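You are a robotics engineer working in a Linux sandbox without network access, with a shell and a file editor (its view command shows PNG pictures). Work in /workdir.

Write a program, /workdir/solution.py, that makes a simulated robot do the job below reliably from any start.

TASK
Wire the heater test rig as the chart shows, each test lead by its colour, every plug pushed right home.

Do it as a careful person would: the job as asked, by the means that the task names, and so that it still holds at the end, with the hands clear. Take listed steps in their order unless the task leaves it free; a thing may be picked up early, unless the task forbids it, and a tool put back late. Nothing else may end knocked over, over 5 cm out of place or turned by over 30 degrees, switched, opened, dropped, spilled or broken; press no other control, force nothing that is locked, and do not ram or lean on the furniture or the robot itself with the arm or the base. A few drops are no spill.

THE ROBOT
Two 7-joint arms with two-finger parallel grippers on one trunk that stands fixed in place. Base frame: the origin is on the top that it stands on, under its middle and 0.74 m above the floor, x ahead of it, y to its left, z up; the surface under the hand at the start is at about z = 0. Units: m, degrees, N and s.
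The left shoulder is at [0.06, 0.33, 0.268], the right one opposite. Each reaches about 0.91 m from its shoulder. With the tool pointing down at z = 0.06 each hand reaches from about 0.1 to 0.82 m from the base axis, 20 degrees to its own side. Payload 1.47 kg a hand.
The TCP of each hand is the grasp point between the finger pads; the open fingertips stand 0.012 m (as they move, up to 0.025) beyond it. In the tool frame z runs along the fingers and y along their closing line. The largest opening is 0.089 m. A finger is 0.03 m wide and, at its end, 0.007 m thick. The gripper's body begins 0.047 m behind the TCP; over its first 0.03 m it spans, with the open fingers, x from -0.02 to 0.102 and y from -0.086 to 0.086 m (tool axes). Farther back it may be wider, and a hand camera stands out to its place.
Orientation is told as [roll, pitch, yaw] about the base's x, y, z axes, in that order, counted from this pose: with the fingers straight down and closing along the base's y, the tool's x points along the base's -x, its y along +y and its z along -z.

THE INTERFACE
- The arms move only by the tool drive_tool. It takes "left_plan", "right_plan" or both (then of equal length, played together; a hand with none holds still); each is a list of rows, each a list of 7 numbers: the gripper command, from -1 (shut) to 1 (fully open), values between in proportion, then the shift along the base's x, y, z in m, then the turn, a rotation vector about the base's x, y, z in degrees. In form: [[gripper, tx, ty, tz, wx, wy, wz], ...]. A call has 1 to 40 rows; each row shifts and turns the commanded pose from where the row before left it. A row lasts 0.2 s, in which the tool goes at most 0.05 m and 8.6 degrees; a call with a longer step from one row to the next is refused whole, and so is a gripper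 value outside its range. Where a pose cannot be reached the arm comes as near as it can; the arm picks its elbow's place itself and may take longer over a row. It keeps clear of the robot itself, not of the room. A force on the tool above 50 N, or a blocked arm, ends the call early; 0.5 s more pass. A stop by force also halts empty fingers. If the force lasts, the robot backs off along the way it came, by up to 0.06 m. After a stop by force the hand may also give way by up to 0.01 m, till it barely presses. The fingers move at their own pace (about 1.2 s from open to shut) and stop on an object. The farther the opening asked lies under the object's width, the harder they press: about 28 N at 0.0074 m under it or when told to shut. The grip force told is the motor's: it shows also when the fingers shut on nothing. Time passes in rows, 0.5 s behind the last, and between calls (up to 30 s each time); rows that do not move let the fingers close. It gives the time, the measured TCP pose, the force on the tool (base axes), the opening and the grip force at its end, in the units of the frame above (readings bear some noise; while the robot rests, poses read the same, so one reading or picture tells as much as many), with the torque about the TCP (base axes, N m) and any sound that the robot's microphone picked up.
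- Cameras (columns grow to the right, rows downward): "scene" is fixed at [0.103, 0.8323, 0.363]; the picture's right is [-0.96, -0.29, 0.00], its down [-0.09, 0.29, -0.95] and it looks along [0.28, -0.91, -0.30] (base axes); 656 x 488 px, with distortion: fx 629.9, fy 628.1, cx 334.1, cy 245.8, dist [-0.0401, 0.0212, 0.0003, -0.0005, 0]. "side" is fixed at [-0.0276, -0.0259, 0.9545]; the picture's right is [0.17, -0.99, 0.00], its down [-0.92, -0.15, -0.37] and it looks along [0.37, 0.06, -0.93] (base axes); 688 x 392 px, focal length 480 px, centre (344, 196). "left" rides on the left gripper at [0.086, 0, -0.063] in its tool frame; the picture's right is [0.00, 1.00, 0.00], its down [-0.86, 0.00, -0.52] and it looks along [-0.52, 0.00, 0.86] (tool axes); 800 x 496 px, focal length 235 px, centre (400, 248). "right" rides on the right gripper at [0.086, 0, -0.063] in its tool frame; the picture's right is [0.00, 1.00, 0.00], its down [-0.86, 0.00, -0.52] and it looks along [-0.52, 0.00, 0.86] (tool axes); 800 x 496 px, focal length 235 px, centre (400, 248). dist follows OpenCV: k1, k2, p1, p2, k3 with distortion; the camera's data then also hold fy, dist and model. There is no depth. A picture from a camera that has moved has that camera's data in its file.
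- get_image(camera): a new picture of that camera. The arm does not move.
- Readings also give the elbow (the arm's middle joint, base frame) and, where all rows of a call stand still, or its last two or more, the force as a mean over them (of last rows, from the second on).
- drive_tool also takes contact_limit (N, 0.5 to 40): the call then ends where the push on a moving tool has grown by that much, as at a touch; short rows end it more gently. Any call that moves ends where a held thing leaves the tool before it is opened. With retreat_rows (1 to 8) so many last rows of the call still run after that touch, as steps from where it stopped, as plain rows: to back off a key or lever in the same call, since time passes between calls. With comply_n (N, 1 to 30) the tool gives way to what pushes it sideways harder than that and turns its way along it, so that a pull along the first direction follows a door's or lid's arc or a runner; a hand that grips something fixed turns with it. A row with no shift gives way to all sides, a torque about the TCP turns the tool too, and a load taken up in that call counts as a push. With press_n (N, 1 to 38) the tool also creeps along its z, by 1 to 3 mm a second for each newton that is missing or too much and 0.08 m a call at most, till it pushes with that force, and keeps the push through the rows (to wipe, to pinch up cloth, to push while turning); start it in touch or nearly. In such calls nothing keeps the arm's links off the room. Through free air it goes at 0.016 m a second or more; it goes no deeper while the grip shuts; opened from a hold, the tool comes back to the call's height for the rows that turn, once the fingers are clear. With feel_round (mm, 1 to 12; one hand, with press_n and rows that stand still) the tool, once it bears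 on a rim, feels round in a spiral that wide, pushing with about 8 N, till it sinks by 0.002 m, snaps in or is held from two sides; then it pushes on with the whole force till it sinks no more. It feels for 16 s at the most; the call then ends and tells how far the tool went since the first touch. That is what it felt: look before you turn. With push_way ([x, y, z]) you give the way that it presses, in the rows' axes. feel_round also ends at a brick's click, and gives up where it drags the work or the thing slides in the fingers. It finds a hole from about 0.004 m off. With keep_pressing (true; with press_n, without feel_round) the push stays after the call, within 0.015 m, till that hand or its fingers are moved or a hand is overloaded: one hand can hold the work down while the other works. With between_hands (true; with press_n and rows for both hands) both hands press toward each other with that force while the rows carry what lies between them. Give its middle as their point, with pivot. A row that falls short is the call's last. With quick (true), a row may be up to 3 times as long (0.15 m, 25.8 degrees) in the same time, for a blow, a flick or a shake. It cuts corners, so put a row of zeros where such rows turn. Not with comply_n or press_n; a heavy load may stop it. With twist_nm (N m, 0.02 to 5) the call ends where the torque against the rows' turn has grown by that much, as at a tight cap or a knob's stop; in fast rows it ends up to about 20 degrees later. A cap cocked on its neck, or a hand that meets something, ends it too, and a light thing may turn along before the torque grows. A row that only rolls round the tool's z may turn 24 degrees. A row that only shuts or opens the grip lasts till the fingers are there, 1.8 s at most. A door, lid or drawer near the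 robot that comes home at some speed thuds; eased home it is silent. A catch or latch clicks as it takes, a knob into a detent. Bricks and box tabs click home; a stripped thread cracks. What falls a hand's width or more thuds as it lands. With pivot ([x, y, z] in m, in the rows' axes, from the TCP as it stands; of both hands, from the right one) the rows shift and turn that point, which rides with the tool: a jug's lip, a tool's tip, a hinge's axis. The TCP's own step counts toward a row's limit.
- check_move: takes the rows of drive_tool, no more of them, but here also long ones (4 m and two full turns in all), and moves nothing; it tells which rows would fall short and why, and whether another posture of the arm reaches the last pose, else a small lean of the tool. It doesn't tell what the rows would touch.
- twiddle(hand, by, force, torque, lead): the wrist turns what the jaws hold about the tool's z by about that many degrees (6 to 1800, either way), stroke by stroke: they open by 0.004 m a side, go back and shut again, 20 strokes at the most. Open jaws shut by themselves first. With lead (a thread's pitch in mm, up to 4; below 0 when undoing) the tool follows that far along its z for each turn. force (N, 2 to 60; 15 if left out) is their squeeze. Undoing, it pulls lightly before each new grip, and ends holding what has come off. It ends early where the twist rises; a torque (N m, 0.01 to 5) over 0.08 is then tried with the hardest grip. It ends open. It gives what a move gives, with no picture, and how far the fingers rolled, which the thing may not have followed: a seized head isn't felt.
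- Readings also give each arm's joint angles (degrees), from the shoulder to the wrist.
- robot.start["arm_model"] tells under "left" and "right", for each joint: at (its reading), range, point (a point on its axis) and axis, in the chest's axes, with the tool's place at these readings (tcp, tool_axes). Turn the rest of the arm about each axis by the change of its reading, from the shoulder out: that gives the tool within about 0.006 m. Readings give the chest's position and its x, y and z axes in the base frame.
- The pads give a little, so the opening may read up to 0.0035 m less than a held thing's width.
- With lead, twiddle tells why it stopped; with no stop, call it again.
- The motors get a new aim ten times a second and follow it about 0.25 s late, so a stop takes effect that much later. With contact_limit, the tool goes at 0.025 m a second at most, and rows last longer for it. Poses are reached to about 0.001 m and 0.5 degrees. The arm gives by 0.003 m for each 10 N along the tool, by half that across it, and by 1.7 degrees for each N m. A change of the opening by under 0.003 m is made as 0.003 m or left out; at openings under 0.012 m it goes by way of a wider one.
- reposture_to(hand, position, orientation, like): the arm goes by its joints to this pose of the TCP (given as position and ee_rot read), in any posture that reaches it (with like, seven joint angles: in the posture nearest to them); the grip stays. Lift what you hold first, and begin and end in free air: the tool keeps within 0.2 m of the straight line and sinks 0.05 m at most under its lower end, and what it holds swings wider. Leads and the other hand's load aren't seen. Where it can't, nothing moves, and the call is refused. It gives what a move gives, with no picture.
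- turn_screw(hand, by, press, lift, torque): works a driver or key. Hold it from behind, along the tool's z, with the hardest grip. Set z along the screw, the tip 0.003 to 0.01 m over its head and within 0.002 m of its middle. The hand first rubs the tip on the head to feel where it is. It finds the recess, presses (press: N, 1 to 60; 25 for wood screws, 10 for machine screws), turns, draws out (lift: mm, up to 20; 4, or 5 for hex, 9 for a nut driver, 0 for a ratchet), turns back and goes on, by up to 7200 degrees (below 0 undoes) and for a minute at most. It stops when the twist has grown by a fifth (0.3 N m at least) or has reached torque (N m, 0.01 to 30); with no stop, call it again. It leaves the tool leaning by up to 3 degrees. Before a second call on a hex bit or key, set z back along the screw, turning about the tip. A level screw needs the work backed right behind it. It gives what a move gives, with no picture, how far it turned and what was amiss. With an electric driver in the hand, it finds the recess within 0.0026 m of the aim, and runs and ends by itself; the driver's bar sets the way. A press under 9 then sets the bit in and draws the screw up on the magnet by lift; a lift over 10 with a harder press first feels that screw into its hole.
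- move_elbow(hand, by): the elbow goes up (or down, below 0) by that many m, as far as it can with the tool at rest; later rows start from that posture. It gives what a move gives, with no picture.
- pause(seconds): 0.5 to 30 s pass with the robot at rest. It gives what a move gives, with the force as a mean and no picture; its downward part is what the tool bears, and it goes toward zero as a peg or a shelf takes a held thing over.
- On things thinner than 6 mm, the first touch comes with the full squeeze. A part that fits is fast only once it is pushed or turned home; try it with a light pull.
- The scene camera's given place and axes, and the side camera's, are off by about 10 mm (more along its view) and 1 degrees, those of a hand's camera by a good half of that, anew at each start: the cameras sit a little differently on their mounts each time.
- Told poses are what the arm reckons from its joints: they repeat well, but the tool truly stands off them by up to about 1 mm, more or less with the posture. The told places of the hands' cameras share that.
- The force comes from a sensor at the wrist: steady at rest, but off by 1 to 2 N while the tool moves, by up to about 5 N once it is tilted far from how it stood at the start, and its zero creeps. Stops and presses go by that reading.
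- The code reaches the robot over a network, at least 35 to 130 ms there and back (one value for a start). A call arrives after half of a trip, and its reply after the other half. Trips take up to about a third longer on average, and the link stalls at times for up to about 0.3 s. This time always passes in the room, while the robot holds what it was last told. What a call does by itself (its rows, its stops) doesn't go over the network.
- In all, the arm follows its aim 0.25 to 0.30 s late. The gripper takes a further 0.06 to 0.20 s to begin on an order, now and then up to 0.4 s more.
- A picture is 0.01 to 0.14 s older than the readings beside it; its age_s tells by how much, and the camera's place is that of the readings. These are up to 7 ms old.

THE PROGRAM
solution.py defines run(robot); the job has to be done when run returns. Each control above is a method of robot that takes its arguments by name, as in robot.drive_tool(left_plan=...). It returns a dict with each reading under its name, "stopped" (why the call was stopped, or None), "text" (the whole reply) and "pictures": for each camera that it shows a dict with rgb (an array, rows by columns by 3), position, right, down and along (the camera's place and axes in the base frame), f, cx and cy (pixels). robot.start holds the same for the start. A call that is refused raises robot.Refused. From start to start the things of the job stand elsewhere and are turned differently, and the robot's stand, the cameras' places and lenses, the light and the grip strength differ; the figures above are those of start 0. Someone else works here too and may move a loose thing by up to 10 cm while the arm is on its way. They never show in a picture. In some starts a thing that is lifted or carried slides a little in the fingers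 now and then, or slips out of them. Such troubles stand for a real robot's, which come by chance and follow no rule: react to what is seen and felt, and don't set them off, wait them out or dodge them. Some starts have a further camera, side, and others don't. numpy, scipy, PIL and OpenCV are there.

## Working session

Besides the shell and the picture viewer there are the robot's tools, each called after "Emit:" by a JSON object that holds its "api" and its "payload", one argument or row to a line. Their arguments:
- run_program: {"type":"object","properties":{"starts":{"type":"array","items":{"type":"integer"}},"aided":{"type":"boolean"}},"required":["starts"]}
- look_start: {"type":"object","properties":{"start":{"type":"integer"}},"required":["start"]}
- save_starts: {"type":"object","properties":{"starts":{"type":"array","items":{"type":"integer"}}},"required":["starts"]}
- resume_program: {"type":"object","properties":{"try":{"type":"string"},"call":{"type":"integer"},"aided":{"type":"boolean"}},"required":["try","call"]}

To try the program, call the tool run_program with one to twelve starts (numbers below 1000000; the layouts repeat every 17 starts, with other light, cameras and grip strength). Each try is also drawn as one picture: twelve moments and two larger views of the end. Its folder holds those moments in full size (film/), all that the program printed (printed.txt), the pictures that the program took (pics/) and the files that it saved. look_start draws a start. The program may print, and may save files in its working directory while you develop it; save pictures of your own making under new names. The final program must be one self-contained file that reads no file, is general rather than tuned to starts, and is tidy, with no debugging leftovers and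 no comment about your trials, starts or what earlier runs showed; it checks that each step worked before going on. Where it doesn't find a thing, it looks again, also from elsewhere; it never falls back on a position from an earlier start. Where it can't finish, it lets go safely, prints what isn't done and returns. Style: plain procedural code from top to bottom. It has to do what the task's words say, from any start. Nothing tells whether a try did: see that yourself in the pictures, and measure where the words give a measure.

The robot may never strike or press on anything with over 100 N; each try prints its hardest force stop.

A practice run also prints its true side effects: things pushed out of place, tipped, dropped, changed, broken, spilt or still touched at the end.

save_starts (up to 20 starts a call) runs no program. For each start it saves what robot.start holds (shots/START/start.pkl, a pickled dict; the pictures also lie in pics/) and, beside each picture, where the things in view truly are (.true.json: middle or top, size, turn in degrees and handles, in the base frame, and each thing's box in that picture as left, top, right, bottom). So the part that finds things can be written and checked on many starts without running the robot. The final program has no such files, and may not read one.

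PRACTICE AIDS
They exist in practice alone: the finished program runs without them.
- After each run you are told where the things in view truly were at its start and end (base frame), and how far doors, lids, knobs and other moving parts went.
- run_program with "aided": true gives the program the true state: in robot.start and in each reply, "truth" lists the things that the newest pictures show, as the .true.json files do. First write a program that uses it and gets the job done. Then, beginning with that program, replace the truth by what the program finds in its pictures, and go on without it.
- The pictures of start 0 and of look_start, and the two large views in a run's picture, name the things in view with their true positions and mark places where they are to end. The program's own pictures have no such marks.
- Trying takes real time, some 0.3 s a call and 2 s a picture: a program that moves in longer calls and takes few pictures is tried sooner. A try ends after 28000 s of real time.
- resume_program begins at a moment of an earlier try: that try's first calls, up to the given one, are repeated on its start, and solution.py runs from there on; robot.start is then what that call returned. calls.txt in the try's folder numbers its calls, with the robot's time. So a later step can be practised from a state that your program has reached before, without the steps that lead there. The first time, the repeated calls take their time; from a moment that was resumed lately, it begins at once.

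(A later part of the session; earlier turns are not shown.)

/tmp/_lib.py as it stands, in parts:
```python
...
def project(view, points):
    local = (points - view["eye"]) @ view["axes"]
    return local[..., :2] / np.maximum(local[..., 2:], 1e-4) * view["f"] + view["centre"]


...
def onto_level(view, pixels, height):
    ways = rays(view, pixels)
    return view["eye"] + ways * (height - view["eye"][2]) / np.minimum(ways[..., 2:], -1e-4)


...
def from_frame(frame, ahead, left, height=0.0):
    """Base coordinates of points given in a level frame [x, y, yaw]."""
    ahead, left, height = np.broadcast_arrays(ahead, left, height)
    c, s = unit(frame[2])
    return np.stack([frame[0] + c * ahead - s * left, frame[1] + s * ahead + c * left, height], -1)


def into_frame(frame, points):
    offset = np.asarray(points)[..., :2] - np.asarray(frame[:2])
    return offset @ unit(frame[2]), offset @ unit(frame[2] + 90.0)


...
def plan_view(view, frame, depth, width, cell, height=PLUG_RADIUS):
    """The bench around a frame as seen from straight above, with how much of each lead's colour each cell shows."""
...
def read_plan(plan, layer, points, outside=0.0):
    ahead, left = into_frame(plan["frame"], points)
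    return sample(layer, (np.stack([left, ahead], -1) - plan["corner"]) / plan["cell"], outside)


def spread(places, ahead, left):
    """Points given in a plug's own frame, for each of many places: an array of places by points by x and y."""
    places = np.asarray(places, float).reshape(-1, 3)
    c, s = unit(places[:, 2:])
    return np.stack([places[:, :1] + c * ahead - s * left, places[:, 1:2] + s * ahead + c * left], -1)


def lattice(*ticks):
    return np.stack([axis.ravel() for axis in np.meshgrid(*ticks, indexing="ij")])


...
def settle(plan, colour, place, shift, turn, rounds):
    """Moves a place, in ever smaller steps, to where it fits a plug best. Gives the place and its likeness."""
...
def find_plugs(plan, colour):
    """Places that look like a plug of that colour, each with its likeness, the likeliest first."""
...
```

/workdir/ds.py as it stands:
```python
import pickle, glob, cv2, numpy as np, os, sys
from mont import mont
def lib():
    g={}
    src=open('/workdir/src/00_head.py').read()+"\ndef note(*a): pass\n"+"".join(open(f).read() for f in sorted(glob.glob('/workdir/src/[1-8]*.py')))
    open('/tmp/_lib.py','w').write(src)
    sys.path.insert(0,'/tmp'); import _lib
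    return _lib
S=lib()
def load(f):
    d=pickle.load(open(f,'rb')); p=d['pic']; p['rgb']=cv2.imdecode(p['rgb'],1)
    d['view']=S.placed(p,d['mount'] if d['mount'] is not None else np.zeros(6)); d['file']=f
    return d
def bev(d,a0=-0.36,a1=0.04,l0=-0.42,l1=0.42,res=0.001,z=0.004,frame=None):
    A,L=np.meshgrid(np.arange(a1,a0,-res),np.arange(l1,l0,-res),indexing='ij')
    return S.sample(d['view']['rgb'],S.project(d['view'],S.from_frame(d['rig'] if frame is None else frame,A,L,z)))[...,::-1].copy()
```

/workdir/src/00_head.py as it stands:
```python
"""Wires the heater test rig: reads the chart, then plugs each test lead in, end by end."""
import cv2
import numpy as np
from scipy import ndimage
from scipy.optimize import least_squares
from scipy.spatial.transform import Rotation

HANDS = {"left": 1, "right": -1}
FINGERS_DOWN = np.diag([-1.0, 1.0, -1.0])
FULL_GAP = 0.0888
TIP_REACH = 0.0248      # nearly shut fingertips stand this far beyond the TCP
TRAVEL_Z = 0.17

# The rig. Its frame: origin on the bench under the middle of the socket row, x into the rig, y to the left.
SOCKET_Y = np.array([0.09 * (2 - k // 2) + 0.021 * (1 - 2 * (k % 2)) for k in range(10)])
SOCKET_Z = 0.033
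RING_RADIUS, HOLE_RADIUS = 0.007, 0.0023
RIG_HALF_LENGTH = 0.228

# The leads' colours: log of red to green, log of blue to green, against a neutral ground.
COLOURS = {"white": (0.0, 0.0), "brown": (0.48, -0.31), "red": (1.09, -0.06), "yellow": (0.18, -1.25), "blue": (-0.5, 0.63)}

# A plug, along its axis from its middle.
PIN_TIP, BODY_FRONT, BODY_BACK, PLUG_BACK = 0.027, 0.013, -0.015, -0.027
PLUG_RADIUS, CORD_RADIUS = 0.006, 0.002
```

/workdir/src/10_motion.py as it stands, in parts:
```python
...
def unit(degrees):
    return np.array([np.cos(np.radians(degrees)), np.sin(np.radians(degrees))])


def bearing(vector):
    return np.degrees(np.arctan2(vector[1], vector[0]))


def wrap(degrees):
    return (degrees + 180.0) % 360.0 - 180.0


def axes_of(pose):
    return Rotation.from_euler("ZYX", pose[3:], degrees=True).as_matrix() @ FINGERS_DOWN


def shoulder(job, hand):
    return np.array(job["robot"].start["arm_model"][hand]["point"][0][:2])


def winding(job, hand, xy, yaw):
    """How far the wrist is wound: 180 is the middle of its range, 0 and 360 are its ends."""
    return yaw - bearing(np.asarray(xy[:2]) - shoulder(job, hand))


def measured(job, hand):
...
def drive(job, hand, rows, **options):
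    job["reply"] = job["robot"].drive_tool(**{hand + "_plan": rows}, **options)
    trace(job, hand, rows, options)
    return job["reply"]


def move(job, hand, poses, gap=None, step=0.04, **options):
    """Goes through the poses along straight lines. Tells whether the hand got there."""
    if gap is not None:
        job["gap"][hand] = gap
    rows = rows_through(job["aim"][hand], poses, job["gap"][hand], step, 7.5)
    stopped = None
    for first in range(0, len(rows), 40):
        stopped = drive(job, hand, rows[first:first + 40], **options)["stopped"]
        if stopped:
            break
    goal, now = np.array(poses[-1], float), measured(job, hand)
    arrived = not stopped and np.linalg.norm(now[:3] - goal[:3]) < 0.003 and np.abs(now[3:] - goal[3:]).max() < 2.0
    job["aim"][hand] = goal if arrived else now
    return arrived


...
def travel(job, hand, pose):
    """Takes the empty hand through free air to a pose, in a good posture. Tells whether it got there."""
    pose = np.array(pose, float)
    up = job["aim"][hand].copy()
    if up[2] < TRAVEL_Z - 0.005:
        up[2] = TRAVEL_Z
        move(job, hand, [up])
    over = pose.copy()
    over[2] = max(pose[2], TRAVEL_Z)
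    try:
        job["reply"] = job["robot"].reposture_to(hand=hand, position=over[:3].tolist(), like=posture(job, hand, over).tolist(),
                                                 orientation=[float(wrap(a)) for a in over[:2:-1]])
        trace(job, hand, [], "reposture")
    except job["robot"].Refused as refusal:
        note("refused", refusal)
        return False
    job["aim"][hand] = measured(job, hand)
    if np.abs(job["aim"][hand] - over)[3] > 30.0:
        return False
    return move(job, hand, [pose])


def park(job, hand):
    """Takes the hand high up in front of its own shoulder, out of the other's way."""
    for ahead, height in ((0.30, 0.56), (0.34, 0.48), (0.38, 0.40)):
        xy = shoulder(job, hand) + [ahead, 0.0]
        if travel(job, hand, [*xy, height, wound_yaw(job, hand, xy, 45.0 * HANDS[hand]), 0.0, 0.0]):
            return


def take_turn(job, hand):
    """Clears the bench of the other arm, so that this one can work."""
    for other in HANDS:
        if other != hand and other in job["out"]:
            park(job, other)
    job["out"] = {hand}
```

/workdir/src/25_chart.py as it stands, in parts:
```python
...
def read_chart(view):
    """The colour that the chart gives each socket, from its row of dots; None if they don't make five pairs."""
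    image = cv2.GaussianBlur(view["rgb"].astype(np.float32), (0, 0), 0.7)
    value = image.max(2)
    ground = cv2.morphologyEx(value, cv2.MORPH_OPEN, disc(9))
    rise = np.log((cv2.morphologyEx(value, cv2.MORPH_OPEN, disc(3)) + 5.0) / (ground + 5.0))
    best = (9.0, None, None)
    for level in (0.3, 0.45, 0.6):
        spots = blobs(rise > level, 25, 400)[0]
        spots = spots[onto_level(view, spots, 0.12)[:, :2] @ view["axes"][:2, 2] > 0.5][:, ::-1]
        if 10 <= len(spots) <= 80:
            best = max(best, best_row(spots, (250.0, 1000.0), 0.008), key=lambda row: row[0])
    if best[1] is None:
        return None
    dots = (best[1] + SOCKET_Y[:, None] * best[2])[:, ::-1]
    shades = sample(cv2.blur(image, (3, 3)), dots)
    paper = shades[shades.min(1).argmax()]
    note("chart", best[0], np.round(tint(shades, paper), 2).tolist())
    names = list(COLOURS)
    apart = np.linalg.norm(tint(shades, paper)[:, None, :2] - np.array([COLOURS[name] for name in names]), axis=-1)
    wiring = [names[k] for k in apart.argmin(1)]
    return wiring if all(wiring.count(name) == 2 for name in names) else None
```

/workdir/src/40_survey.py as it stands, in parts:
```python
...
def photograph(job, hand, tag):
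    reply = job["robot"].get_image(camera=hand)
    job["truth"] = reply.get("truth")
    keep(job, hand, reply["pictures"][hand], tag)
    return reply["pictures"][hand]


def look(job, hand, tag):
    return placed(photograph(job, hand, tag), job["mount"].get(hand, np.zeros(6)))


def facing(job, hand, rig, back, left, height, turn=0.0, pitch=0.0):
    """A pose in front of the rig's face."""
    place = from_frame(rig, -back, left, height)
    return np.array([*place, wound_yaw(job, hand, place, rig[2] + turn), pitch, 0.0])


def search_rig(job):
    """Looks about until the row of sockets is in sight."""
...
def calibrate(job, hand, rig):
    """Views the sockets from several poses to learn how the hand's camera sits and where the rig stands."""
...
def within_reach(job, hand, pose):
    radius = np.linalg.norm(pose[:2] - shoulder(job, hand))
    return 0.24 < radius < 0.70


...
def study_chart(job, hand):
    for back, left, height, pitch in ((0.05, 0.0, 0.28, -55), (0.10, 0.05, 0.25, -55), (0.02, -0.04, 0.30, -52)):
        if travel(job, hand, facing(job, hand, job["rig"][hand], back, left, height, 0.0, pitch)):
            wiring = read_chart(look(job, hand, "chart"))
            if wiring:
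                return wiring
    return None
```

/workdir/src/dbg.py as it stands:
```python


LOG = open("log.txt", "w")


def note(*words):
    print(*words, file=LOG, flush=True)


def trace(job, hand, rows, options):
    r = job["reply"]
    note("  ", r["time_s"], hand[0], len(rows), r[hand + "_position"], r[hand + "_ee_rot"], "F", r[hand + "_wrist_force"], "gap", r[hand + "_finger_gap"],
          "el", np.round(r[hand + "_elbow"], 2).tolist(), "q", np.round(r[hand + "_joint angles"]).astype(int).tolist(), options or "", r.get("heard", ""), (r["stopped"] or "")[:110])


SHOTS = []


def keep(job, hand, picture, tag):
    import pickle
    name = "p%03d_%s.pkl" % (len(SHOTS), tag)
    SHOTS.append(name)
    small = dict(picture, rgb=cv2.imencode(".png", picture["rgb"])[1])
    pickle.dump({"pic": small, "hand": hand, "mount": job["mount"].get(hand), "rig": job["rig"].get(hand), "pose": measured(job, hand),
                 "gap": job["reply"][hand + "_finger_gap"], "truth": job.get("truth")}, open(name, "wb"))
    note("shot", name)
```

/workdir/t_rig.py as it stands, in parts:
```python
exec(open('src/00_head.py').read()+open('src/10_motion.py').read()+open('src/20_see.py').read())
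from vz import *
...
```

```bash
cd /workdir && python3 - <<'E'
s=open('src/10_motion.py').read()
s=s.replace('''    arrived = not stopped and np.linalg.norm(now[:3] - goal[:3]) < 0.003 and np.abs(now[3:] - goal[3:]).max() < 2.0
    job["aim"][hand] = goal if arrived else now
    return arrived
''','''    miss = max(np.linalg.norm(now[:3] - goal[:3]) / 0.001, np.abs(now[3:] - goal[3:]).max() / 0.7)
    job["aim"][hand] = goal if miss < 1.0 and not stopped else now
    return miss < 4.0 and not stopped


def set_fingers(job, hand, gap):
    """Opens or shuts the fingers where the hand stands, and gives the opening that they came to."""
    move(job, hand, [job["aim"][hand]], gap)
    return job["reply"][hand + "_finger_gap"]


def at_height(pose, height):
    return np.array([*pose[:2], height, *pose[3:]])
''')
s=s.replace('''    up = job["aim"][hand].copy()
    if up[2] < TRAVEL_Z - 0.005:
        up[2] = TRAVEL_Z
        move(job, hand, [up])
    over = pose.copy()
    over[2] = max(pose[2], TRAVEL_Z)
''','''    if job["aim"][hand][2] < TRAVEL_Z - 0.005:
        move(job, hand, [at_height(job["aim"][hand], TRAVEL_Z)])
    over = at_height(pose, max(pose[2], TRAVEL_Z))
''')
open('src/10_motion.py','w').write(s)
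s=open('src/40_survey.py').read()
s=s.replace('''    reply = job["robot"].get_image(camera=hand)
''','''    job["reply"] = job["robot"].pause(seconds=0.5)
    reply = job["robot"].get_image(camera=hand)
''')
s=s.replace("return 0.24 < radius < 0.70","return 0.23 < radius < 0.71 - 0.2 * max(0.0, pose[2] - 0.04)")
open('src/40_survey.py','w').write(s)
s=open('src/00_head.py').read()
s=s.replace("TRAVEL_Z = 0.17\n","WORK_GAP = 0.021\nHOVER_Z, TRAVEL_Z = 0.11, 0.17\n")
open('src/00_head.py','w').write(s)
E
cat > src/50_plan.py <<'E'


# ---------------------------------------------------------------- choosing what to take, and how

def sockets_of(job, colour):
    return [k for k, name in enumerate(job["wiring"]) if name == colour]


def seat(rig, socket):
    """The place of a plug that is right home in that socket."""
    return np.array([*from_frame(rig, -BODY_FRONT, SOCKET_Y[socket])[:2], rig[2]])


def loose_plugs(job, hand, view, plan, colour):
    """The plugs of a colour that lie on the bench, leaving out the rig, the seated plugs and the arms' feet."""
    rig, plugs = job["rig"][hand], []
    for place, score in find_plugs(plan, colour):
        ahead, left = into_frame(rig, place)
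        raised = onto_level(view, project(view, np.array([*place[:2], PLUG_RADIUS])), SOCKET_Z)
        if score < 0.66 or (ahead > -0.003 and abs(left) < RIG_HALF_LENGTH + 0.5 * ahead):
            continue
        if any(np.linalg.norm(raised[:2] - seat(rig, k)[:2]) < 0.015 for k in sockets_of(job, colour) if k in job["seated"]):
            continue
        if all(np.linalg.norm(place[:2] - shoulder(job, arm)) > 0.075 for arm in HANDS):
            plugs.append((score - 0.15 * setbacks(job, "sight", place), place))
    return [place for score, place in sorted(plugs, key=lambda plug: -plug[0]) if score > 0.6]


def setbacks(job, kind, place):
    """How often something of that kind has gone wrong at that place."""
    return sum(what == kind and np.linalg.norm(place[:2] - where[:2]) < 0.015 for what, where in job["setbacks"])


def holds_along(plan, colour, place):
    """Places on a plug and on along its cord, each with how far it lies ahead of the plug's middle."""
    holds = [(along, np.r_[place[:2] + along * unit(place[2]), place[2]]) for along in np.arange(0.016, -0.030, -0.004)]
    along, spot = holds[-1]
    turns, lengths = np.arange(-24.0, 25.0, 4.0), -np.arange(0.003, 0.022, 0.003)
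    while along > -0.22:
        trials = np.column_stack([np.tile(spot[:2], (len(turns), 1)), spot[2] + turns])
        shown = read_plan(plan, plan["layers"][colour], spread(trials, lengths, 0.0)).mean(1) - 0.003 * np.abs(turns)
        if shown.max() < 0.15:
            break
        heading = trials[shown.argmax(), 2]
        along, spot = along - 0.01, np.r_[spot[:2] - 0.01 * unit(heading), heading]
        holds.append((along, spot))
    return holds


def litter(plan, colour, places, half_length, half_width, own_beyond=np.inf):
    """Square centimetres of other leads within a box about each place, and of this one away from the box's middle line."""
    ahead, left = lattice(np.arange(-half_length, half_length + 0.001, 0.002), np.arange(-half_width, half_width + 0.001, 0.002))
    points = spread(places, ahead, left)
    others = read_plan(plan, np.max([layer for name, layer in plan["layers"].items() if name != colour], 0), points, 1.0)
    own = read_plan(plan, plan["layers"][colour], points) * (np.abs(left) > own_beyond)
    return 0.04 * (np.maximum(others, own) > 0.45).sum(1)


def grip_pose(spot, yaw, roll, radius, lift):
    """The pose that holds a round thing lying at that spot with the lower fingertip so far over the bench,
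    and how far the thing's axis then is beyond the TCP."""
    lean = np.radians(abs(roll))
    beyond = TIP_REACH - (radius - lift - (WORK_GAP / 2 + 0.007) * np.sin(lean)) / np.cos(lean)
    pose = np.array([*spot[:2], radius, yaw, 0.0, roll])
    pose[:3] -= beyond * axes_of(pose)[:, 2]
    return pose, beyond


def has_room(job, hand, pose):
    """Whether fingers, knuckles and camera stay off the rig and the seated plugs at that pose."""
    along, side, rise = lattice([-0.015, 0.0, 0.015], [-1.0, 1.0], np.arange(0.0, 0.1, 0.004))
    flare = np.interp(rise, [0.016, 0.018, 0.04, 0.048, 0.062, 0.068, 0.1], [0.0075, 0.012, 0.012, 0.018, 0.031, 0.045, 0.05])
    back, across = lattice([0.03, 0.066, 0.102], [-0.045, 0.0, 0.045])
    outline = np.vstack([np.column_stack([along, side * (WORK_GAP / 2 + flare), TIP_REACH - rise]),
                         np.column_stack([back, across, np.full(9, -0.047)])])
    points = pose[:3] + outline @ axes_of(pose).T
    ahead, left = into_frame(job["rig"][hand], points)
    height = np.where(np.abs(left) < RIG_HALF_LENGTH + 0.003, 0.068 * (ahead > -0.003) + 0.03 * (ahead > 0.015), 0.0)
    for socket in job["seated"]:
        height = np.maximum(height, 0.042 * ((np.abs(left - SOCKET_Y[socket]) < 0.01) & (ahead > -0.046)))
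    return bool(np.all((height == 0.0) | (points[:, 2] > height)))


def can_take_up(job, hand, xy, yaw):
    return within_reach(job, hand, np.array([*xy[:2], HOVER_Z])) and -8.0 < winding(job, hand, xy, yaw) < 368.0


def socket_yaw(job, hand, yaw, socket):
    """The yaw at the socket for a plug held at that yaw, turning the way that leaves its cord a plain loop."""
    side = 60.0 if socket == max(sockets_of(job, job["wiring"][socket])) else -60.0
    return yaw + wrap(job["rig"][hand][2] - yaw - side) + side


def can_plug_in(job, hand, yaw, socket):
    return can_take_up(job, hand, from_frame(job["rig"][hand], -0.02, SOCKET_Y[socket]), socket_yaw(job, hand, yaw, socket))


def ways_to_hold(job, spot):
    """Each hand and yaw that can hold something lying at that spot, and whether the hand then faces its way."""
    yaws = wrap(spot[2]) + 180.0 * np.arange(-3, 4)
    return [(hand, yaw, abs(wrap(yaw - spot[2])) < 90.0) for hand in job["rig"] for yaw in yaws if can_take_up(job, hand, spot, yaw)]


def best_grip(job, plan, colour, place, socket, like=None):
    """The cheapest grip on that plug or its cord: one that serves to plug it in, else one to lay it down better.

    With like, only grips by the same hand at about the same yaw count."""
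    holds = holds_along(plan, colour, place)
    litters = litter(plan, colour, [spot for _, spot in holds], 0.014, WORK_GAP / 2 + 0.0075, 0.0095)
    best = None
    for (along, spot), mess in zip(holds, litters):
        radius = PLUG_RADIUS if along > -0.035 else CORD_RADIUS
        lift = 0.0043 if mess > 0.15 and radius == PLUG_RADIUS else 0.0004
        for hand, yaw, facing_on in ways_to_hold(job, spot):
            if like and (hand != like["hand"] or abs(yaw - like["pose"][3]) > 80.0):
                continue
            for roll in (0, 4, -4, 8, -8, 12, -12, 15, -15):
                pose, beyond = grip_pose(spot, yaw, roll, radius, lift)
                if TIP_REACH - beyond < 0.001:
                    break
                if not has_room(job, hand, pose):
                    continue
                direct = facing_on and -0.013 < along < -0.003 and TIP_REACH - beyond > 0.003 and can_plug_in(job, hand, yaw, socket)
                stretch = np.linalg.norm(spot[:2] - shoulder(job, hand))
                cost = 20.0 * abs(along + 0.008) + 0.06 * abs(roll) + 3.0 * min(mess, 2.0) + 3.0 * (mess > 0.15) + 3.0 * (not direct)
                cost += 5.0 * max(0.0, abs(stretch - 0.46) - 0.16) + 2.0 * setbacks(job, hand, spot) + setbacks(job, "grip", spot)
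                if best is None or cost < best["cost"]:
                    best = {"cost": cost, "hand": hand, "pose": pose, "beyond": beyond, "along": along, "spot": spot,
                            "radius": radius, "direct": direct, "colour": colour, "place": place, "socket": socket, "mess": mess}
                break
    return best


def loop_of(rig, sockets):
    """Points along the loop that a lead makes between its two sockets."""
    first, second = SOCKET_Y[sockets]
    across, out = unit(np.linspace(0.0, 180.0, 30))
    return from_frame(rig, -(0.20 - 0.3 * abs(first - second)) * out ** 0.7, (first + second + (first - second) * across) / 2)[:, :2]


def next_grip(job, hand, view, plan, colours):
    """The best grip among the leads of those colours, sparing the other loose plugs a cord across them."""
    rig = job["rig"][hand]
    empty = {colour: [k for k in sockets_of(job, colour) if k not in job["seated"]] for colour in COLOURS}
    plugs = {colour: loose_plugs(job, hand, view, plan, colour)[:len(empty[colour])] for colour in COLOURS if empty[colour]}
    note("plugs", {c: [np.round([*into_frame(rig, p), wrap(p[2] - rig[2])], 3).tolist() for p in ps] for c, ps in plugs.items()})
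    grips = []
    for colour in colours:
        loop, burden = loop_of(rig, sockets_of(job, colour)), 0.0
        for other in [place for name in plugs if name != colour for place in plugs[name]]:
            if np.linalg.norm(loop - other[:2], axis=1).min() < 0.04:
                burden += 3.0 if into_frame(rig, other)[0] > -0.085 else 1.2
        for place in plugs[colour]:
            socket = empty[colour][0 if wrap(place[2] - rig[2]) > 0.0 else -1]
            grip = best_grip(job, plan, colour, place, socket)
            if grip:
                ahead, left = into_frame(rig, place)
                folding = max(0.0, (left - SOCKET_Y[socket]) * np.sign(wrap(place[2] - rig[2])))
                grips.append((grip["cost"] + burden - 6.0 * ahead + 2.0 * folding, grip))
    return min(grips, key=lambda choice: choice[0])[1] if grips else None


def resting_pose(job, plan, grip):
    """Where to lay the held plug down so that it lies clear, within its cord's reach, and ready to be plugged in."""
    hand, colour, spot, rig = grip["hand"], grip["colour"], grip["spot"], job["rig"][grip["hand"]]
    ahead, left, turn = lattice(np.arange(-0.30, -0.07, 0.015), np.arange(-0.36, 0.28, 0.02), np.arange(-120.0, 121.0, 20.0))
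    places = np.column_stack([from_frame(rig, ahead, left)[:, :2], spot[2] + turn])
    spots = places[:, :2] + max(grip["along"], -0.06) * unit(places[:, 2]).T
    costs = np.abs(np.linalg.norm(spots - spot[:2], axis=1) - 0.04) + 0.0008 * np.abs(turn)
    for socket in job["seated"] & set(sockets_of(job, colour)):
        chords = spots - from_frame(rig, -0.06, SOCKET_Y[socket])[:2]
        lengths = np.linalg.norm(chords, axis=1)
        costs += 0.002 * np.maximum(0.0, np.abs(wrap(bearing(chords.T) - places[:, 2])) - 50.0) + np.maximum(0.0, 0.2 - lengths)
        costs[lengths > 0.29 + grip["along"]] = np.inf
    order = np.argsort(costs)[:2500]
    costs = costs[order] + 0.2 * litter(plan, colour, places[order], 0.032, 0.022) + 0.02 * litter(plan, colour, places[order], 0.044, 0.034)
    best = (np.inf, None)
    for cost, k in sorted(zip(costs, order)):
        if cost >= best[0]:
            break
        pose = np.array([*spots[k], max(grip["radius"] + grip["beyond"], TIP_REACH) + 0.001, grip["pose"][3] + turn[k], 0.0, 0.0])
        if can_take_up(job, hand, pose, pose[3]) and has_room(job, hand, pose):
            ready = any(facing_on and can_plug_in(job, arm, yaw, grip["socket"]) and 10.0 < winding(job, arm, places[k], yaw) < 350.0
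                        and has_room(job, arm, grip_pose(places[k], yaw, 0.0, PLUG_RADIUS, 0.0)[0])
                        for arm, yaw, facing_on in ways_to_hold(job, places[k]))
            best = min(best, (cost + 0.3 * (not ready), pose), key=lambda choice: choice[0])
    return best[1]
E
cat > src/60_work.py <<'E'


# ---------------------------------------------------------------- handling the plugs

def bench_plan(job, hand, view):
    rig = job["rig"][hand]
    return plan_view(view, [*from_frame(rig, -0.16, 0.0)[:2], rig[2]], 0.56, 1.1, 0.001)


def overviews(job):
    """Views of the whole bench, one after the other, from ever other places."""
    hands = sorted(job["rig"], key=lambda hand: hand not in job["out"])
    for back, left, pitch in ((0.12, 0.0, 6), (0.12, -0.17, 6), (0.12, 0.17, 6), (0.16, 0.0, 22)):
        for hand in hands:
            pose = facing(job, hand, job["rig"][hand], back, left, 0.24, 0.0, pitch)
            if within_reach(job, hand, pose):
                take_turn(job, hand)
                if travel(job, hand, pose):
                    yield hand, look(job, hand, "over")
                    break


def choose(job):
    """Looks over the bench and picks the next grip. A lead with one end in is finished first."""
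    missing = [job["wiring"][k] for k in range(len(SOCKET_Y)) if k not in job["seated"]]
    begun = [colour for colour in COLOURS if missing.count(colour) == 1]
    for colours in filter(None, (begun, [colour for colour in COLOURS if missing.count(colour) == 2])):
        for hand, view in overviews(job):
            plan = bench_plan(job, hand, view)
            grip = next_grip(job, hand, view, plan, colours)
            if grip:
                return plan, grip
    return None, None


def close_in(job, grip):
    """Brings the hand over the chosen spot and works the grip out anew from a close picture."""
    hand, colour = grip["hand"], grip["colour"]
    take_turn(job, hand)
    for go in (travel, approach, approach):
        hover = np.array([*grip["spot"][:2], HOVER_Z, grip["pose"][3], 0.0, 0.0])
        if not go(job, hand, hover):
            job["setbacks"] += [(hand, grip["spot"])] * 2
            return None
        view = look(job, hand, "close_" + colour)
        plan = plan_view(view, [*(grip["spot"][:2] + grip["place"][:2]) / 2, hover[3]], 0.3, 0.26, 0.0006)
        near = [place for place in loose_plugs(job, hand, view, plan, colour) if np.linalg.norm(place[:2] - grip["place"][:2]) < 0.025]
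        if not near:
            job["setbacks"].append(("sight", grip["place"]))
            return None
        better = best_grip(job, plan, colour, near[0], grip["socket"], grip)
        if better is None:
            job["setbacks"].append((hand, grip["spot"]))
            return None
        grip = better
        tell("close", grip)
        if np.linalg.norm(grip["spot"][:2] - hover[:2]) < 0.015 and abs(grip["pose"][3] - hover[3]) < 20.0:
            break
    return grip


def take(job, grip):
    """Lowers the fingers about the plug or cord and shuts them. Gives their opening; 0 if they didn't get there."""
    hand, pose = grip["hand"], grip["pose"]
    way = axes_of(pose)[:, 2]
    above = [np.r_[pose[:3] - back * way, pose[3:]] for back in (0.075, 0.04)]
    if not move(job, hand, above, WORK_GAP, 0.02):
        return 0.0
    move(job, hand, [pose], step=0.004, contact_limit=5.0)
    grip["short"] = (pose[:3] - job["aim"][hand][:3]) @ way
    if grip["beyond"] + grip["short"] > TIP_REACH + 0.002:
        return 0.0
    return set_fingers(job, hand, 0.0)


def let_go(job, hand):
    set_fingers(job, hand, WORK_GAP)
    pose = job["aim"][hand]
    rise = max(HOVER_Z - pose[2], 0.0)
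    move(job, hand, [np.r_[pose[:3] - rise * axes_of(pose)[:, 2], pose[3:]]], step=0.02)


def carry(job, hand, goal):
    """Lifts what the hand holds and takes it over to a pose. Tells whether it got there still holding it."""
    held = job["reply"][hand + "_finger_gap"]
    pose = job["aim"][hand]
    lifted = np.r_[pose[:3] - max(goal[2] - pose[2], 0.0) * axes_of(pose)[:, 2], pose[3:]]
    arrived = move(job, hand, [lifted], step=0.015) and move(job, hand, [goal], step=0.02)
    return arrived and job["reply"][hand + "_finger_gap"] > 0.6 * held


def lay_down(job, plan, grip):
    hand = grip["hand"]
    pose = resting_pose(job, plan, grip)
    note("lay down", None if pose is None else np.round([*into_frame(job["rig"][hand], pose), pose[3] - job["rig"][hand][2]], 3))
    if pose is not None:
        carry(job, hand, at_height(pose, 0.085))
    move(job, hand, [at_height(job["aim"][hand], TIP_REACH + 0.002) if pose is None else at_height(job["aim"][hand], pose[2])],
         step=0.005, contact_limit=5.0)
    let_go(job, hand)


def push(job, hand, force, **options):
    way = [*unit(job["rig"][hand][2]).tolist(), 0.0]
    reply = drive(job, hand, [[-1.0] + [0.0] * 6] * 4, press_n=force, push_way=way, **options)
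    job["aim"][hand] = measured(job, hand)
    note("   push", [line for line in reply["text"].split("\n") if not line.startswith(("left", "right", "chest", "time"))])
    return reply


def plug_in(job, grip):
    """Carries the held plug to its socket, feels its pin in and pushes it home. Tells whether it went in."""
    hand, socket, rig = grip["hand"], grip["socket"], job["rig"][grip["hand"]]
    yaw = socket_yaw(job, hand, grip["pose"][3], socket)

    def pin_at(depth, rise=0.0):
        return np.array([*from_frame(rig, depth - PIN_TIP + grip["along"], SOCKET_Y[socket], SOCKET_Z + grip["beyond"] + rise), yaw, 0.0, 0.0])

    def depth_now():
        return into_frame(rig, measured(job, hand))[0] + PIN_TIP - grip["along"]

    if not carry(job, hand, pin_at(-0.035, 0.04)):
        return False
    if not move(job, hand, [pin_at(-0.012, 0.012), pin_at(-0.008)], step=0.005, contact_limit=8.0):
        return False
    look(job, hand, "pre")
    move(job, hand, [pin_at(0.002)], step=0.002, contact_limit=4.0)
    note("   touch", round(depth_now(), 4))
    for force, options in ((20.0, {"feel_round": 4.0}), (36.0, {})):
        push(job, hand, force, **options)
        note("   depth", round(depth_now(), 4), "off", np.round([into_frame(rig, job["aim"][hand])[1] - SOCKET_Y[socket], job["aim"][hand][2] - pin_at(0)[2]], 4))
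        if depth_now() < 0.005:
            break
    look(job, hand, "post")
    if depth_now() > 0.010:
        return True
    move(job, hand, [pin_at(-0.02)], step=0.005)
    return False


def seated_fit(job, hand, view, socket):
    """How much a plug of the right colour shows in that socket, and how far it stands out from being home."""
    place, colour = seat(job["rig"][hand], socket), job["wiring"][socket]
    fit, score = settle(plan_view(view, place, 0.16, 0.12, 0.0006, SOCKET_Z), colour, place, 0.005, 2.0, 9)
    return score, -into_frame(place, fit)[0]


def handle(job, plan, grip):
    """One go at a plug: plugs it in if it can be held for that, else lays it down better."""
    tell("plan", grip)
    grip = close_in(job, grip)
    if grip is None:
        return
    hand = grip["hand"]
    gap = take(job, grip)
    note("took", gap, grip.get("short"))
    if gap < 0.0015 or gap > 0.0135:
        job["setbacks"].append(("grip", grip["spot"]))
        let_go(job, hand)
    elif grip["direct"] and gap > 0.0105 and grip["short"] < 0.002 and plug_in(job, grip):
        let_go(job, hand)
        note("seated", grip["socket"], np.round(seated_fit(job, hand, look(job, hand, "seated%d" % grip["socket"]), grip["socket"]), 4))
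        job["seated"].add(grip["socket"])
    else:
        lay_down(job, plan, grip)
E
cat >> src/dbg.py <<'E'


def tell(word, g):
    note(word, g["colour"], g["socket"], g["hand"], "direct" if g["direct"] else "relay", "cost %.2f along %.3f roll %d mess %.2f" % (g["cost"], g["along"], g["pose"][5], g["mess"]),
         np.round(g["place"], 4), round(g["pose"][3]))
E
cat > src/90_run.py <<'E'


def run(robot):
    job = {"robot": robot, "reply": robot.start, "gap": {hand: WORK_GAP for hand in HANDS}, "out": set(HANDS),
           "mount": {}, "rig": {}, "wiring": None, "seated": set(), "setbacks": []}
    job["aim"] = {hand: measured(job, hand) for hand in HANDS}
    first, rig = search_rig(job)
    if rig is None:
        print("Nothing is wired: the rig wasn't found.")
        return
    for hand in sorted(HANDS, key=lambda name: name != first):
        take_turn(job, hand)
        if calibrate(job, hand, rig):
            rig = job["rig"][hand]
            job["wiring"] = job["wiring"] or study_chart(job, hand)
    if not job["wiring"]:
        print("Nothing is wired: the chart couldn't be read.")
        return
    for _ in range(16):
        plan, grip = choose(job)
        if grip is None:
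            break
        handle(job, plan, grip)
    next(overviews(job))
    for hand in job["out"]:
        park(job, hand)
    print(sorted(job["seated"]))
E
sed -i 's/np.round(tint(shades, paper), 2).tolist())/"")/' src/25_chart.py
./build.sh && cat > t_plan.py <<'E'
from ds import *
import time,types
S.note=print
W="blue brown white blue brown red yellow white red yellow".split()
def mkjob(s,d):
    st=pickle.load(open(f'shots/{s%17}/start.pkl','rb'))
    return {"robot":types.SimpleNamespace(start=st),"rig":{h:d['rig'] for h in S.HANDS},"wiring":W,"seated":set(),"setbacks":[],"reply":st}
def tell(word, g):
    print(word, g["colour"], g["socket"], g["hand"], "direct" if g["direct"] else "relay", "cost %.2f along %.3f roll %d mess %.2f" % (g["cost"], g["along"], g["pose"][5], g["mess"]), round(g["pose"][3]))
if __name__=='__main__':
  S.note=lambda *a:None
  for s in (0,1,6,8,10,15,16):
    d=load(sorted(glob.glob(f'runs/006_start{s}/*over*'))[-2]); job=mkjob(s,d); t=time.time()
    plan=S.bench_plan(job,d['hand'],d['view'])
    g=S.next_grip(job,d['hand'],d['view'],plan,list(S.COLOURS)); tell(s,g); t1=time.time()
    p=S.resting_pose(job,plan,g); print('   rest',np.round(p,3),round(t1-t,1),round(time.time()-t1,1))
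    for c in S.COLOURS:
        for pl in S.loose_plugs(job,d['hand'],d['view'],plan,c)[:2]:
            g=S.best_grip(job,plan,c,pl,S.sockets_of(job,c)[0 if S.wrap(pl[2]-d['rig'][2])>0 else -1])
            if g is None: print('    none',c)
            elif g['cost']>0.6: tell('     ',g)
E
python3 t_plan.py
```

```text
0 brown 1 left direct cost 0.00 along -0.008 roll 0 mess 0.00 83
   rest [3.6200e-01 2.7400e-01 2.6000e-02 8.3207e+01 0.0000e+00 0.0000e+00] 0.9 0.4
      white 7 left relay cost 10.24 along -0.028 roll 0 mess 1.28 81
      white 2 left relay cost 3.72 along -0.008 roll -12 mess 0.00 77
      brown 4 left relay cost 4.00 along -0.058 roll 0 mess 0.00 90
      red 8 left relay cost 4.12 along -0.058 roll 0 mess 0.04 75
1 blue 0 left direct cost 0.00 along -0.008 roll 0 mess 0.00 77
   rest [ 2.6000e-01 -9.5000e-02  2.6000e-02  7.7132e+01  0.0000e+00  0.0000e+00] 0.8 0.4
      red 8 left relay cost 3.00 along -0.008 roll 0 mess 0.00 86
      yellow 9 left relay cost 3.60 along -0.038 roll 0 mess 0.00 92
      blue 3 left relay cost 4.76 along -0.078 roll 0 mess 0.00 76
6 yellow 9 right direct cost 0.19 along -0.008 roll 0 mess 0.00 258
   rest [ 1.77000e-01 -9.50000e-02  2.60000e-02  2.58274e+02  0.00000e+00
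  0.00000e+00] 0.8 0.3
    none white
      brown 4 left relay cost 3.28 along -0.008 roll 0 mess 0.00 86
      blue 3 left relay cost 3.31 along -0.008 roll 0 mess 0.00 78
8 red 5 left direct cost 0.08 along -0.008 roll 0 mess 0.00 88
   rest [2.3400e-01 1.1500e-01 2.6000e-02 8.7571e+01 0.0000e+00 0.0000e+00] 0.8 0.3
      white 7 left relay cost 3.76 along -0.028 roll 0 mess 0.00 83
      brown 4 left relay cost 3.22 along -0.008 roll 0 mess 0.00 81
      brown 1 left relay cost 7.52 along -0.228 roll 0 mess 0.04 67
      red 8 left relay cost 3.80 along -0.004 roll 12 mess 0.00 -76
      yellow 6 right relay cost 3.00 along -0.008 roll 0 mess 0.00 86
      yellow 9 left relay cost 3.00 along -0.008 roll 0 mess 0.00 85
      blue 3 left relay cost 3.25 along -0.008 roll 0 mess 0.00 79
10 red 8 right direct cost 0.11 along -0.008 roll 0 mess 0.00 251
   rest [ 1.410e-01 -1.020e-01  2.600e-02  2.505e+02  0.000e+00  0.000e+00] 0.8 0.4
      brown 1 left relay cost 3.52 along -0.028 roll 0 mess 0.04 63
      brown 4 left relay cost 3.00 along -0.008 roll 0 mess 0.00 75
      yellow 6 left relay cost 5.80 along -0.148 roll 0 mess 0.00 83
      yellow 9 left relay cost 3.00 along -0.008 roll 0 mess 0.00 73
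      blue 3 left relay cost 4.20 along -0.068 roll 0 mess 0.00 70
15 yellow 6 right direct cost 0.06 along -0.008 roll 0 mess 0.00 121
   rest [ 2.31000e-01 -1.34000e-01  2.60000e-02  1.20893e+02  0.00000e+00
  0.00000e+00] 0.7 0.3
      white 7 right relay cost 3.24 along -0.008 roll -4 mess 0.00 121
      white 2 left relay cost 3.90 along -0.008 roll -15 mess 0.00 115
      brown 4 right relay cost 3.40 along -0.028 roll 0 mess 0.00 117
      red 5 left relay cost 3.32 along -0.008 roll 0 mess 0.00 -58
      red 8 right relay cost 3.00 along -0.008 roll 0 mess 0.00 123
      yellow 9 right relay cost 4.40 along -0.078 roll 0 mess 0.00 123
      blue 0 right relay cost 5.00 along -0.108 roll 0 mess 0.00 126
      blue 3 right relay cost 3.00 along -0.008 roll 0 mess 0.00 125
16 brown 1 left direct cost 0.09 along -0.008 roll 0 mess 0.00 89
   rest [3.2200e-01 2.9400e-01 2.6000e-02 8.8755e+01 0.0000e+00 0.0000e+00] 0.7 0.4
      red 5 left relay cost 10.56 along 0.016 roll 0 mess 1.36 89
      yellow 6 right relay cost 3.22 along -0.008 roll 0 mess 0.00 91
      blue 3 right relay cost 3.00 along -0.008 roll 0 mess 0.00 98
      blue 0 left relay cost 3.88 along -0.016 roll -12 mess 0.00 92
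```

Emit:
{"api": "run_program", "payload": {
  "starts": [0,2,3,8,15,11],
  "aided": true
}}

```text
start 0: the program ran to its end; ended at 572 s after 413 calls; force stops 0; side effects: none; picture: runs/007_start0/film.png
truly, at the start (base frame, m): white test lead middle [0.363, 0.032, 0.003]; white banana plug middle [0.395, 0.219, 0.006], turned 13.0 degrees; white banana plug middle [0.329, -0.154, 0.006], turned 112.0 degrees; brown test lead middle [0.318, 0.034, 0.003]; brown banana plug middle [0.344, 0.221, 0.006], turned 145.0 degrees; brown banana plug middle [0.295, -0.154, 0.006], turned 10.0 degrees; blue test lead middle [0.328, -0.048, 0.003]; blue banana plug middle [0.353, 0.139, 0.006], turned 41.0 degrees; blue banana plug middle [0.302, -0.236, 0.006], turned 131.0 degrees; yellow test lead middle [0.287, 0.14, 0.003]; yellow banana plug middle [0.323, 0.325, 0.006], turned 147.0 degrees; yellow banana plug middle [0.253, -0.046, 0.006], turned 15.0 degrees; red test lead middle [0.178, 0.103, 0.003]; red banana plug middle [0.215, 0.289, 0.006], turned 12.0 degrees; red banana plug middle [0.139, -0.082, 0.006], turned 137.0 degrees; wiring chart middle [0.608, -0.022, 0.133], turned -96.0 degrees
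truly, at the end (base frame, m): white test lead middle [0.307, 0.029, 0.018]; white banana plug middle [0.396, 0.126, 0.038], turned 108.0 degrees; white banana plug middle [0.378, -0.094, 0.032], turned 93.0 degrees; brown test lead middle [0.309, 0.125, 0.016]; brown banana plug middle [0.413, 0.174, 0.032], turned 75.0 degrees; brown banana plug middle [0.395, 0.037, 0.032], turned 106.0 degrees; blue test lead middle [0.311, 0.147, 0.018]; blue banana plug middle [0.419, 0.215, 0.032], turned 76.0 degrees; blue banana plug middle [0.402, 0.084, 0.032], turned 119.0 degrees; yellow test lead middle [0.277, -0.103, 0.016]; yellow banana plug middle [0.383, -0.052, 0.032], turned 66.0 degrees; yellow banana plug middle [0.366, -0.183, 0.032], turned 102.0 degrees; red test lead middle [0.282, -0.059, 0.017]; red banana plug middle [0.39, -0.005, 0.032], turned 52.0 degrees; red banana plug middle [0.372, -0.142, 0.032], turned 126.0 degrees
[0, 1, 2, 3, 4, 5, 6, 7, 8, 9]

start 2: the program ran to its end; ended at 493 s after 356 calls; force stops 0; side effects: none; picture: runs/007_start2/film.png
truly, at the start (base frame, m): white test lead middle [0.369, -0.088, 0.003]; white banana plug middle [0.325, 0.095, 0.006], turned 36.0 degrees; white banana plug middle [0.412, -0.273, 0.006], turned 135.0 degrees; brown test lead middle [0.322, 0.002, 0.003]; brown banana plug middle [0.302, 0.19, 0.006], turned 156.0 degrees; brown banana plug middle [0.344, -0.186, 0.006], turned 26.0 degrees; blue test lead middle [0.283, -0.018, 0.003]; blue banana plug middle [0.256, 0.169, 0.006], turned 56.0 degrees; blue banana plug middle [0.308, -0.206, 0.006], turned 146.0 degrees; yellow test lead middle [0.255, 0.095, 0.003]; yellow banana plug middle [0.231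, 0.282, 0.006], turned 165.0 degrees; yellow banana plug middle [0.282, -0.093, 0.006], turned 33.0 degrees; red test lead middle [0.186, -0.091, 0.003]; red banana plug middle [0.184, 0.098, 0.006], turned 24.0 degrees; red banana plug middle [0.186, -0.28, 0.006], turned 149.0 degrees; scrap tray middle [0.349, 0.372, 0.013], turned -82.0 degrees
truly, at the end (base frame, m): white test lead middle [0.307, -0.002, 0.018]; white banana plug middle [0.374, 0.12, 0.033], turned 174.0 degrees; white banana plug middle [0.409, -0.1, 0.032], turned 120.0 degrees; brown test lead middle [0.284, 0.084, 0.015]; brown banana plug middle [0.371, 0.168, 0.032], turned 87.0 degrees; brown banana plug middle [0.391, 0.031, 0.032], turned 120.0 degrees; blue test lead middle [0.28, 0.117, 0.022]; blue banana plug middle [0.366, 0.209, 0.032], turned -82.0 degrees; blue banana plug middle [0.384, 0.078, 0.032], turned -165.0 degrees; yellow test lead middle [0.314, -0.137, 0.016]; yellow banana plug middle [0.404, -0.058, 0.032], turned 87.0 degrees; yellow banana plug middle [0.422, -0.189, 0.032], turned 113.0 degrees; red test lead middle [0.259, -0.117, 0.01]; red banana plug middle [0.397, -0.011, 0.032], turned 92.0 degrees; red banana plug middle [0.187, -0.286, 0.006], turned 164.0 degrees
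[0, 1, 2, 3, 4, 5, 6, 7, 9]

start 3: the program ran to its end; ended at 568 s after 412 calls; force stops 0; side effects: none; picture: runs/007_start3/film.png
truly, at the start (base frame, m): white test lead middle [0.37, 0.047, 0.003]; white banana plug middle [0.359, 0.236, 0.006], turned 26.0 degrees; white banana plug middle [0.379, -0.142, 0.006], turned 125.0 degrees; brown test lead middle [0.322, -0.093, 0.003]; brown banana plug middle [0.312, 0.093, 0.006], turned 9.0 degrees; brown banana plug middle [0.339, -0.28, 0.006], turned 2.0 degrees; blue test lead middle [0.284, -0.079, 0.003]; blue banana plug middle [0.272, 0.11, 0.006], turned 45.0 degrees; blue banana plug middle [0.293, -0.267, 0.006], turned 148.0 degrees; yellow test lead middle [0.219, 0.041, 0.003]; yellow banana plug middle [0.168, 0.223, 0.006], turned 174.0 degrees; yellow banana plug middle [0.272, -0.141, 0.006], turned 41.0 degrees; red test lead middle [0.322, -0.007, 0.004]; red banana plug middle [0.331, 0.181, 0.006], turned 8.0 degrees; red banana plug middle [0.306, -0.196, 0.006], turned -169.0 degrees; wiring chart middle [0.614, 0.029, 0.133], turned -86.0 degrees
truly, at the end (base frame, m): white test lead middle [0.312, -0.002, 0.017]; white banana plug middle [0.391, 0.112, 0.032], turned 50.0 degrees; white banana plug middle [0.405, -0.109, 0.032], turned 106.0 degrees; brown test lead middle [0.324, -0.015, 0.018]; brown banana plug middle [0.299, 0.089, 0.006], turned 11.0 degrees; brown banana plug middle [0.397, 0.023, 0.032], turned 120.0 degrees; blue test lead middle [0.289, 0.131, 0.017]; blue banana plug middle [0.386, 0.202, 0.032], turned 84.0 degrees; blue banana plug middle [0.394, 0.071, 0.032], turned -91.0 degrees; yellow test lead middle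 [0.308, -0.134, 0.016]; yellow banana plug middle [0.403, -0.067, 0.032], turned 89.0 degrees; yellow banana plug middle [0.411, -0.199, 0.032], turned 129.0 degrees; red test lead middle [0.323, -0.061, 0.021]; red banana plug middle [0.4, -0.019, 0.032], turned 92.0 degrees; red banana plug middle [0.408, -0.157, 0.032], turned -86.0 degrees
[0, 2, 3, 4, 5, 6, 7, 8, 9]

start 8: the program ran to its end; ended at 349 s after 257 calls; force stops 0; side effects: none; picture: runs/007_start8/film.png
truly, at the start (base frame, m): white test lead middle [0.269, -0.18, 0.003]; white banana plug middle [0.298, 0.007, 0.006], turned 126.0 degrees; white banana plug middle [0.232, -0.365, 0.006], turned 171.0 degrees; brown test lead middle [0.231, -0.138, 0.003]; brown banana plug middle [0.263, 0.048, 0.006], turned -6.0 degrees; brown banana plug middle [0.202, -0.325, 0.006], turned 30.0 degrees; blue test lead middle [0.191, -0.156, 0.003]; blue banana plug middle [0.23, 0.029, 0.006], turned 36.0 degrees; blue banana plug middle [0.151, -0.341, 0.006], turned 127.0 degrees; yellow test lead middle [0.169, 0.038, 0.003]; yellow banana plug middle [0.183, 0.227, 0.006], turned 153.0 degrees; yellow banana plug middle [0.156, -0.15, 0.006], turned 21.0 degrees; red test lead middle [0.257, -0.04, 0.003]; red banana plug middle [0.271, 0.147, 0.006], turned 1.0 degrees; red banana plug middle [0.259, -0.227, 0.01], turned 174.0 degrees; wiring chart middle [0.523, -0.131, 0.133], turned -100.0 degrees
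truly, at the end (base frame, m): white test lead middle [0.272, -0.18, 0.003]; white banana plug middle [0.298, 0.007, 0.006], turned 55.0 degrees; white banana plug middle [0.232, -0.365, 0.006], turned 53.0 degrees; brown test lead middle [0.232, -0.139, 0.003]; brown banana plug middle [0.262, 0.047, 0.006], turned 126.0 degrees; brown banana plug middle [0.201, -0.326, 0.006], turned 49.0 degrees; blue test lead middle [0.19, -0.156, 0.003]; blue banana plug middle [0.231, 0.028, 0.006], turned 29.0 degrees; blue banana plug middle [0.151, -0.341, 0.006], turned 163.0 degrees; yellow test lead middle [0.163, 0.025, 0.003]; yellow banana plug middle [0.181, 0.213, 0.006], turned 163.0 degrees; yellow banana plug middle [0.144, -0.163, 0.006], turned 13.0 degrees; red test lead middle [0.19, -0.096, 0.021]; red banana plug middle [0.303, -0.114, 0.032], turned 91.0 degrees; red banana plug middle [0.195, -0.212, 0.007], turned -148.0 degrees
[5]

start 15: the program ran to its end; ended at 530 s after 363 calls; force stops 0; side effects: none; picture: runs/007_start15/film.png
truly, at the start (base frame, m): white test lead middle [0.472, -0.319, 0.003]; white banana plug middle [0.383, -0.153, 0.006], turned 51.0 degrees; white banana plug middle [0.561, -0.486, 0.006], turned 150.0 degrees; brown test lead middle [0.359, -0.225, 0.003]; brown banana plug middle [0.271, -0.057, 0.006], turned 178.0 degrees; brown banana plug middle [0.448, -0.392, 0.006], turned 48.0 degrees; blue test lead middle [0.425, -0.399, 0.003]; blue banana plug middle [0.325, -0.239, 0.006], turned 71.0 degrees; blue banana plug middle [0.528, -0.557, 0.006], turned 159.0 degrees; yellow test lead middle [0.316, -0.254, 0.003]; yellow banana plug middle [0.223, -0.09, 0.006], turned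 -178.0 degrees; yellow banana plug middle [0.412, -0.418, 0.006], turned 64.0 degrees; red test lead middle [0.379, -0.467, 0.003]; red banana plug middle [0.276, -0.309, 0.006], turned 56.0 degrees; red banana plug middle [0.482, -0.626, 0.006], turned -179.0 degrees; knurled nut middle [0.14, 0.097, 0.091], turned -59.0 degrees
truly, at the end (base frame, m): white test lead middle [0.472, -0.319, 0.003]; white banana plug middle [0.383, -0.153, 0.006], turned 51.0 degrees; white banana plug middle [0.561, -0.486, 0.006], turned 150.0 degrees; brown test lead middle [0.359, -0.225, 0.003]; brown banana plug middle [0.271, -0.057, 0.006], turned 178.0 degrees; brown banana plug middle [0.448, -0.392, 0.006], turned 48.0 degrees; blue test lead middle [0.324, -0.245, 0.011]; blue banana plug middle [0.361, -0.091, 0.033], turned -160.0 degrees; blue banana plug middle [0.415, -0.398, 0.006], turned -132.0 degrees; yellow test lead middle [0.449, -0.422, 0.016]; yellow banana plug middle [0.504, -0.321, 0.032], turned 81.0 degrees; yellow banana plug middle [0.572, -0.433, 0.032], turned -61.0 degrees; red test lead middle [0.379, -0.467, 0.003]; red banana plug middle [0.276, -0.309, 0.006], turned 50.0 degrees; red banana plug middle [0.482, -0.626, 0.006], turned 140.0 degrees
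[0, 6, 9]

start 11: the program ran to its end; ended at 506 s after 378 calls; force stops 1, the hardest at 50 N; side effects: none; picture: runs/007_start11/film.png
truly, at the start (base frame, m): white test lead middle [0.343, 0.036, 0.003]; white banana plug middle [0.346, 0.225, 0.006], turned 22.0 degrees; white banana plug middle [0.339, -0.153, 0.006], turned 121.0 degrees; brown test lead middle [0.299, 0.055, 0.003]; brown banana plug middle [0.299, 0.245, 0.006], turned 140.0 degrees; brown banana plug middle [0.302, -0.134, 0.006], turned 47.0 degrees; blue test lead middle [0.309, 0.156, 0.003]; blue banana plug middle [0.307, 0.345, 0.006], turned 61.0 degrees; blue banana plug middle [0.308, -0.033, 0.006], turned 137.0 degrees; yellow test lead middle [0.254, 0.038, 0.003]; yellow banana plug middle [0.245, 0.226, 0.006], turned 161.0 degrees; yellow banana plug middle [0.265, -0.151, 0.006], turned 28.0 degrees; red test lead middle [0.163, 0.111, 0.003]; red banana plug middle [0.147, 0.299, 0.006], turned 28.0 degrees; red banana plug middle [0.177, -0.078, 0.006], turned 153.0 degrees; wiring chart middle [0.589, 0.038, 0.133], turned -92.0 degrees
truly, at the end (base frame, m): white test lead middle [0.289, -0.021, 0.005]; white banana plug middle [0.202, 0.146, 0.006], turned -144.0 degrees; white banana plug middle [0.366, -0.194, 0.006], turned 24.0 degrees; brown test lead middle [0.278, 0.119, 0.017]; brown banana plug middle [0.371, 0.205, 0.033], turned -95.0 degrees; brown banana plug middle [0.37, 0.067, 0.032], turned 111.0 degrees; blue test lead middle [0.27, 0.124, 0.015]; blue banana plug middle [0.376, 0.247, 0.032], turned 84.0 degrees; blue banana plug middle [0.224, -0.048, 0.008], turned -138.0 degrees; yellow test lead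 middle [0.254, 0.038, 0.003]; yellow banana plug middle [0.245, 0.227, 0.006], turned -176.0 degrees; yellow banana plug middle [0.265, -0.151, 0.006], turned 14.0 degrees; red test lead middle [0.269, -0.03, 0.016]; red banana plug middle [0.368, 0.025, 0.032], turned 87.0 degrees; red banana plug middle [0.363, -0.113, 0.032], turned 99.0 degrees
[0, 1, 4, 5, 8]
```

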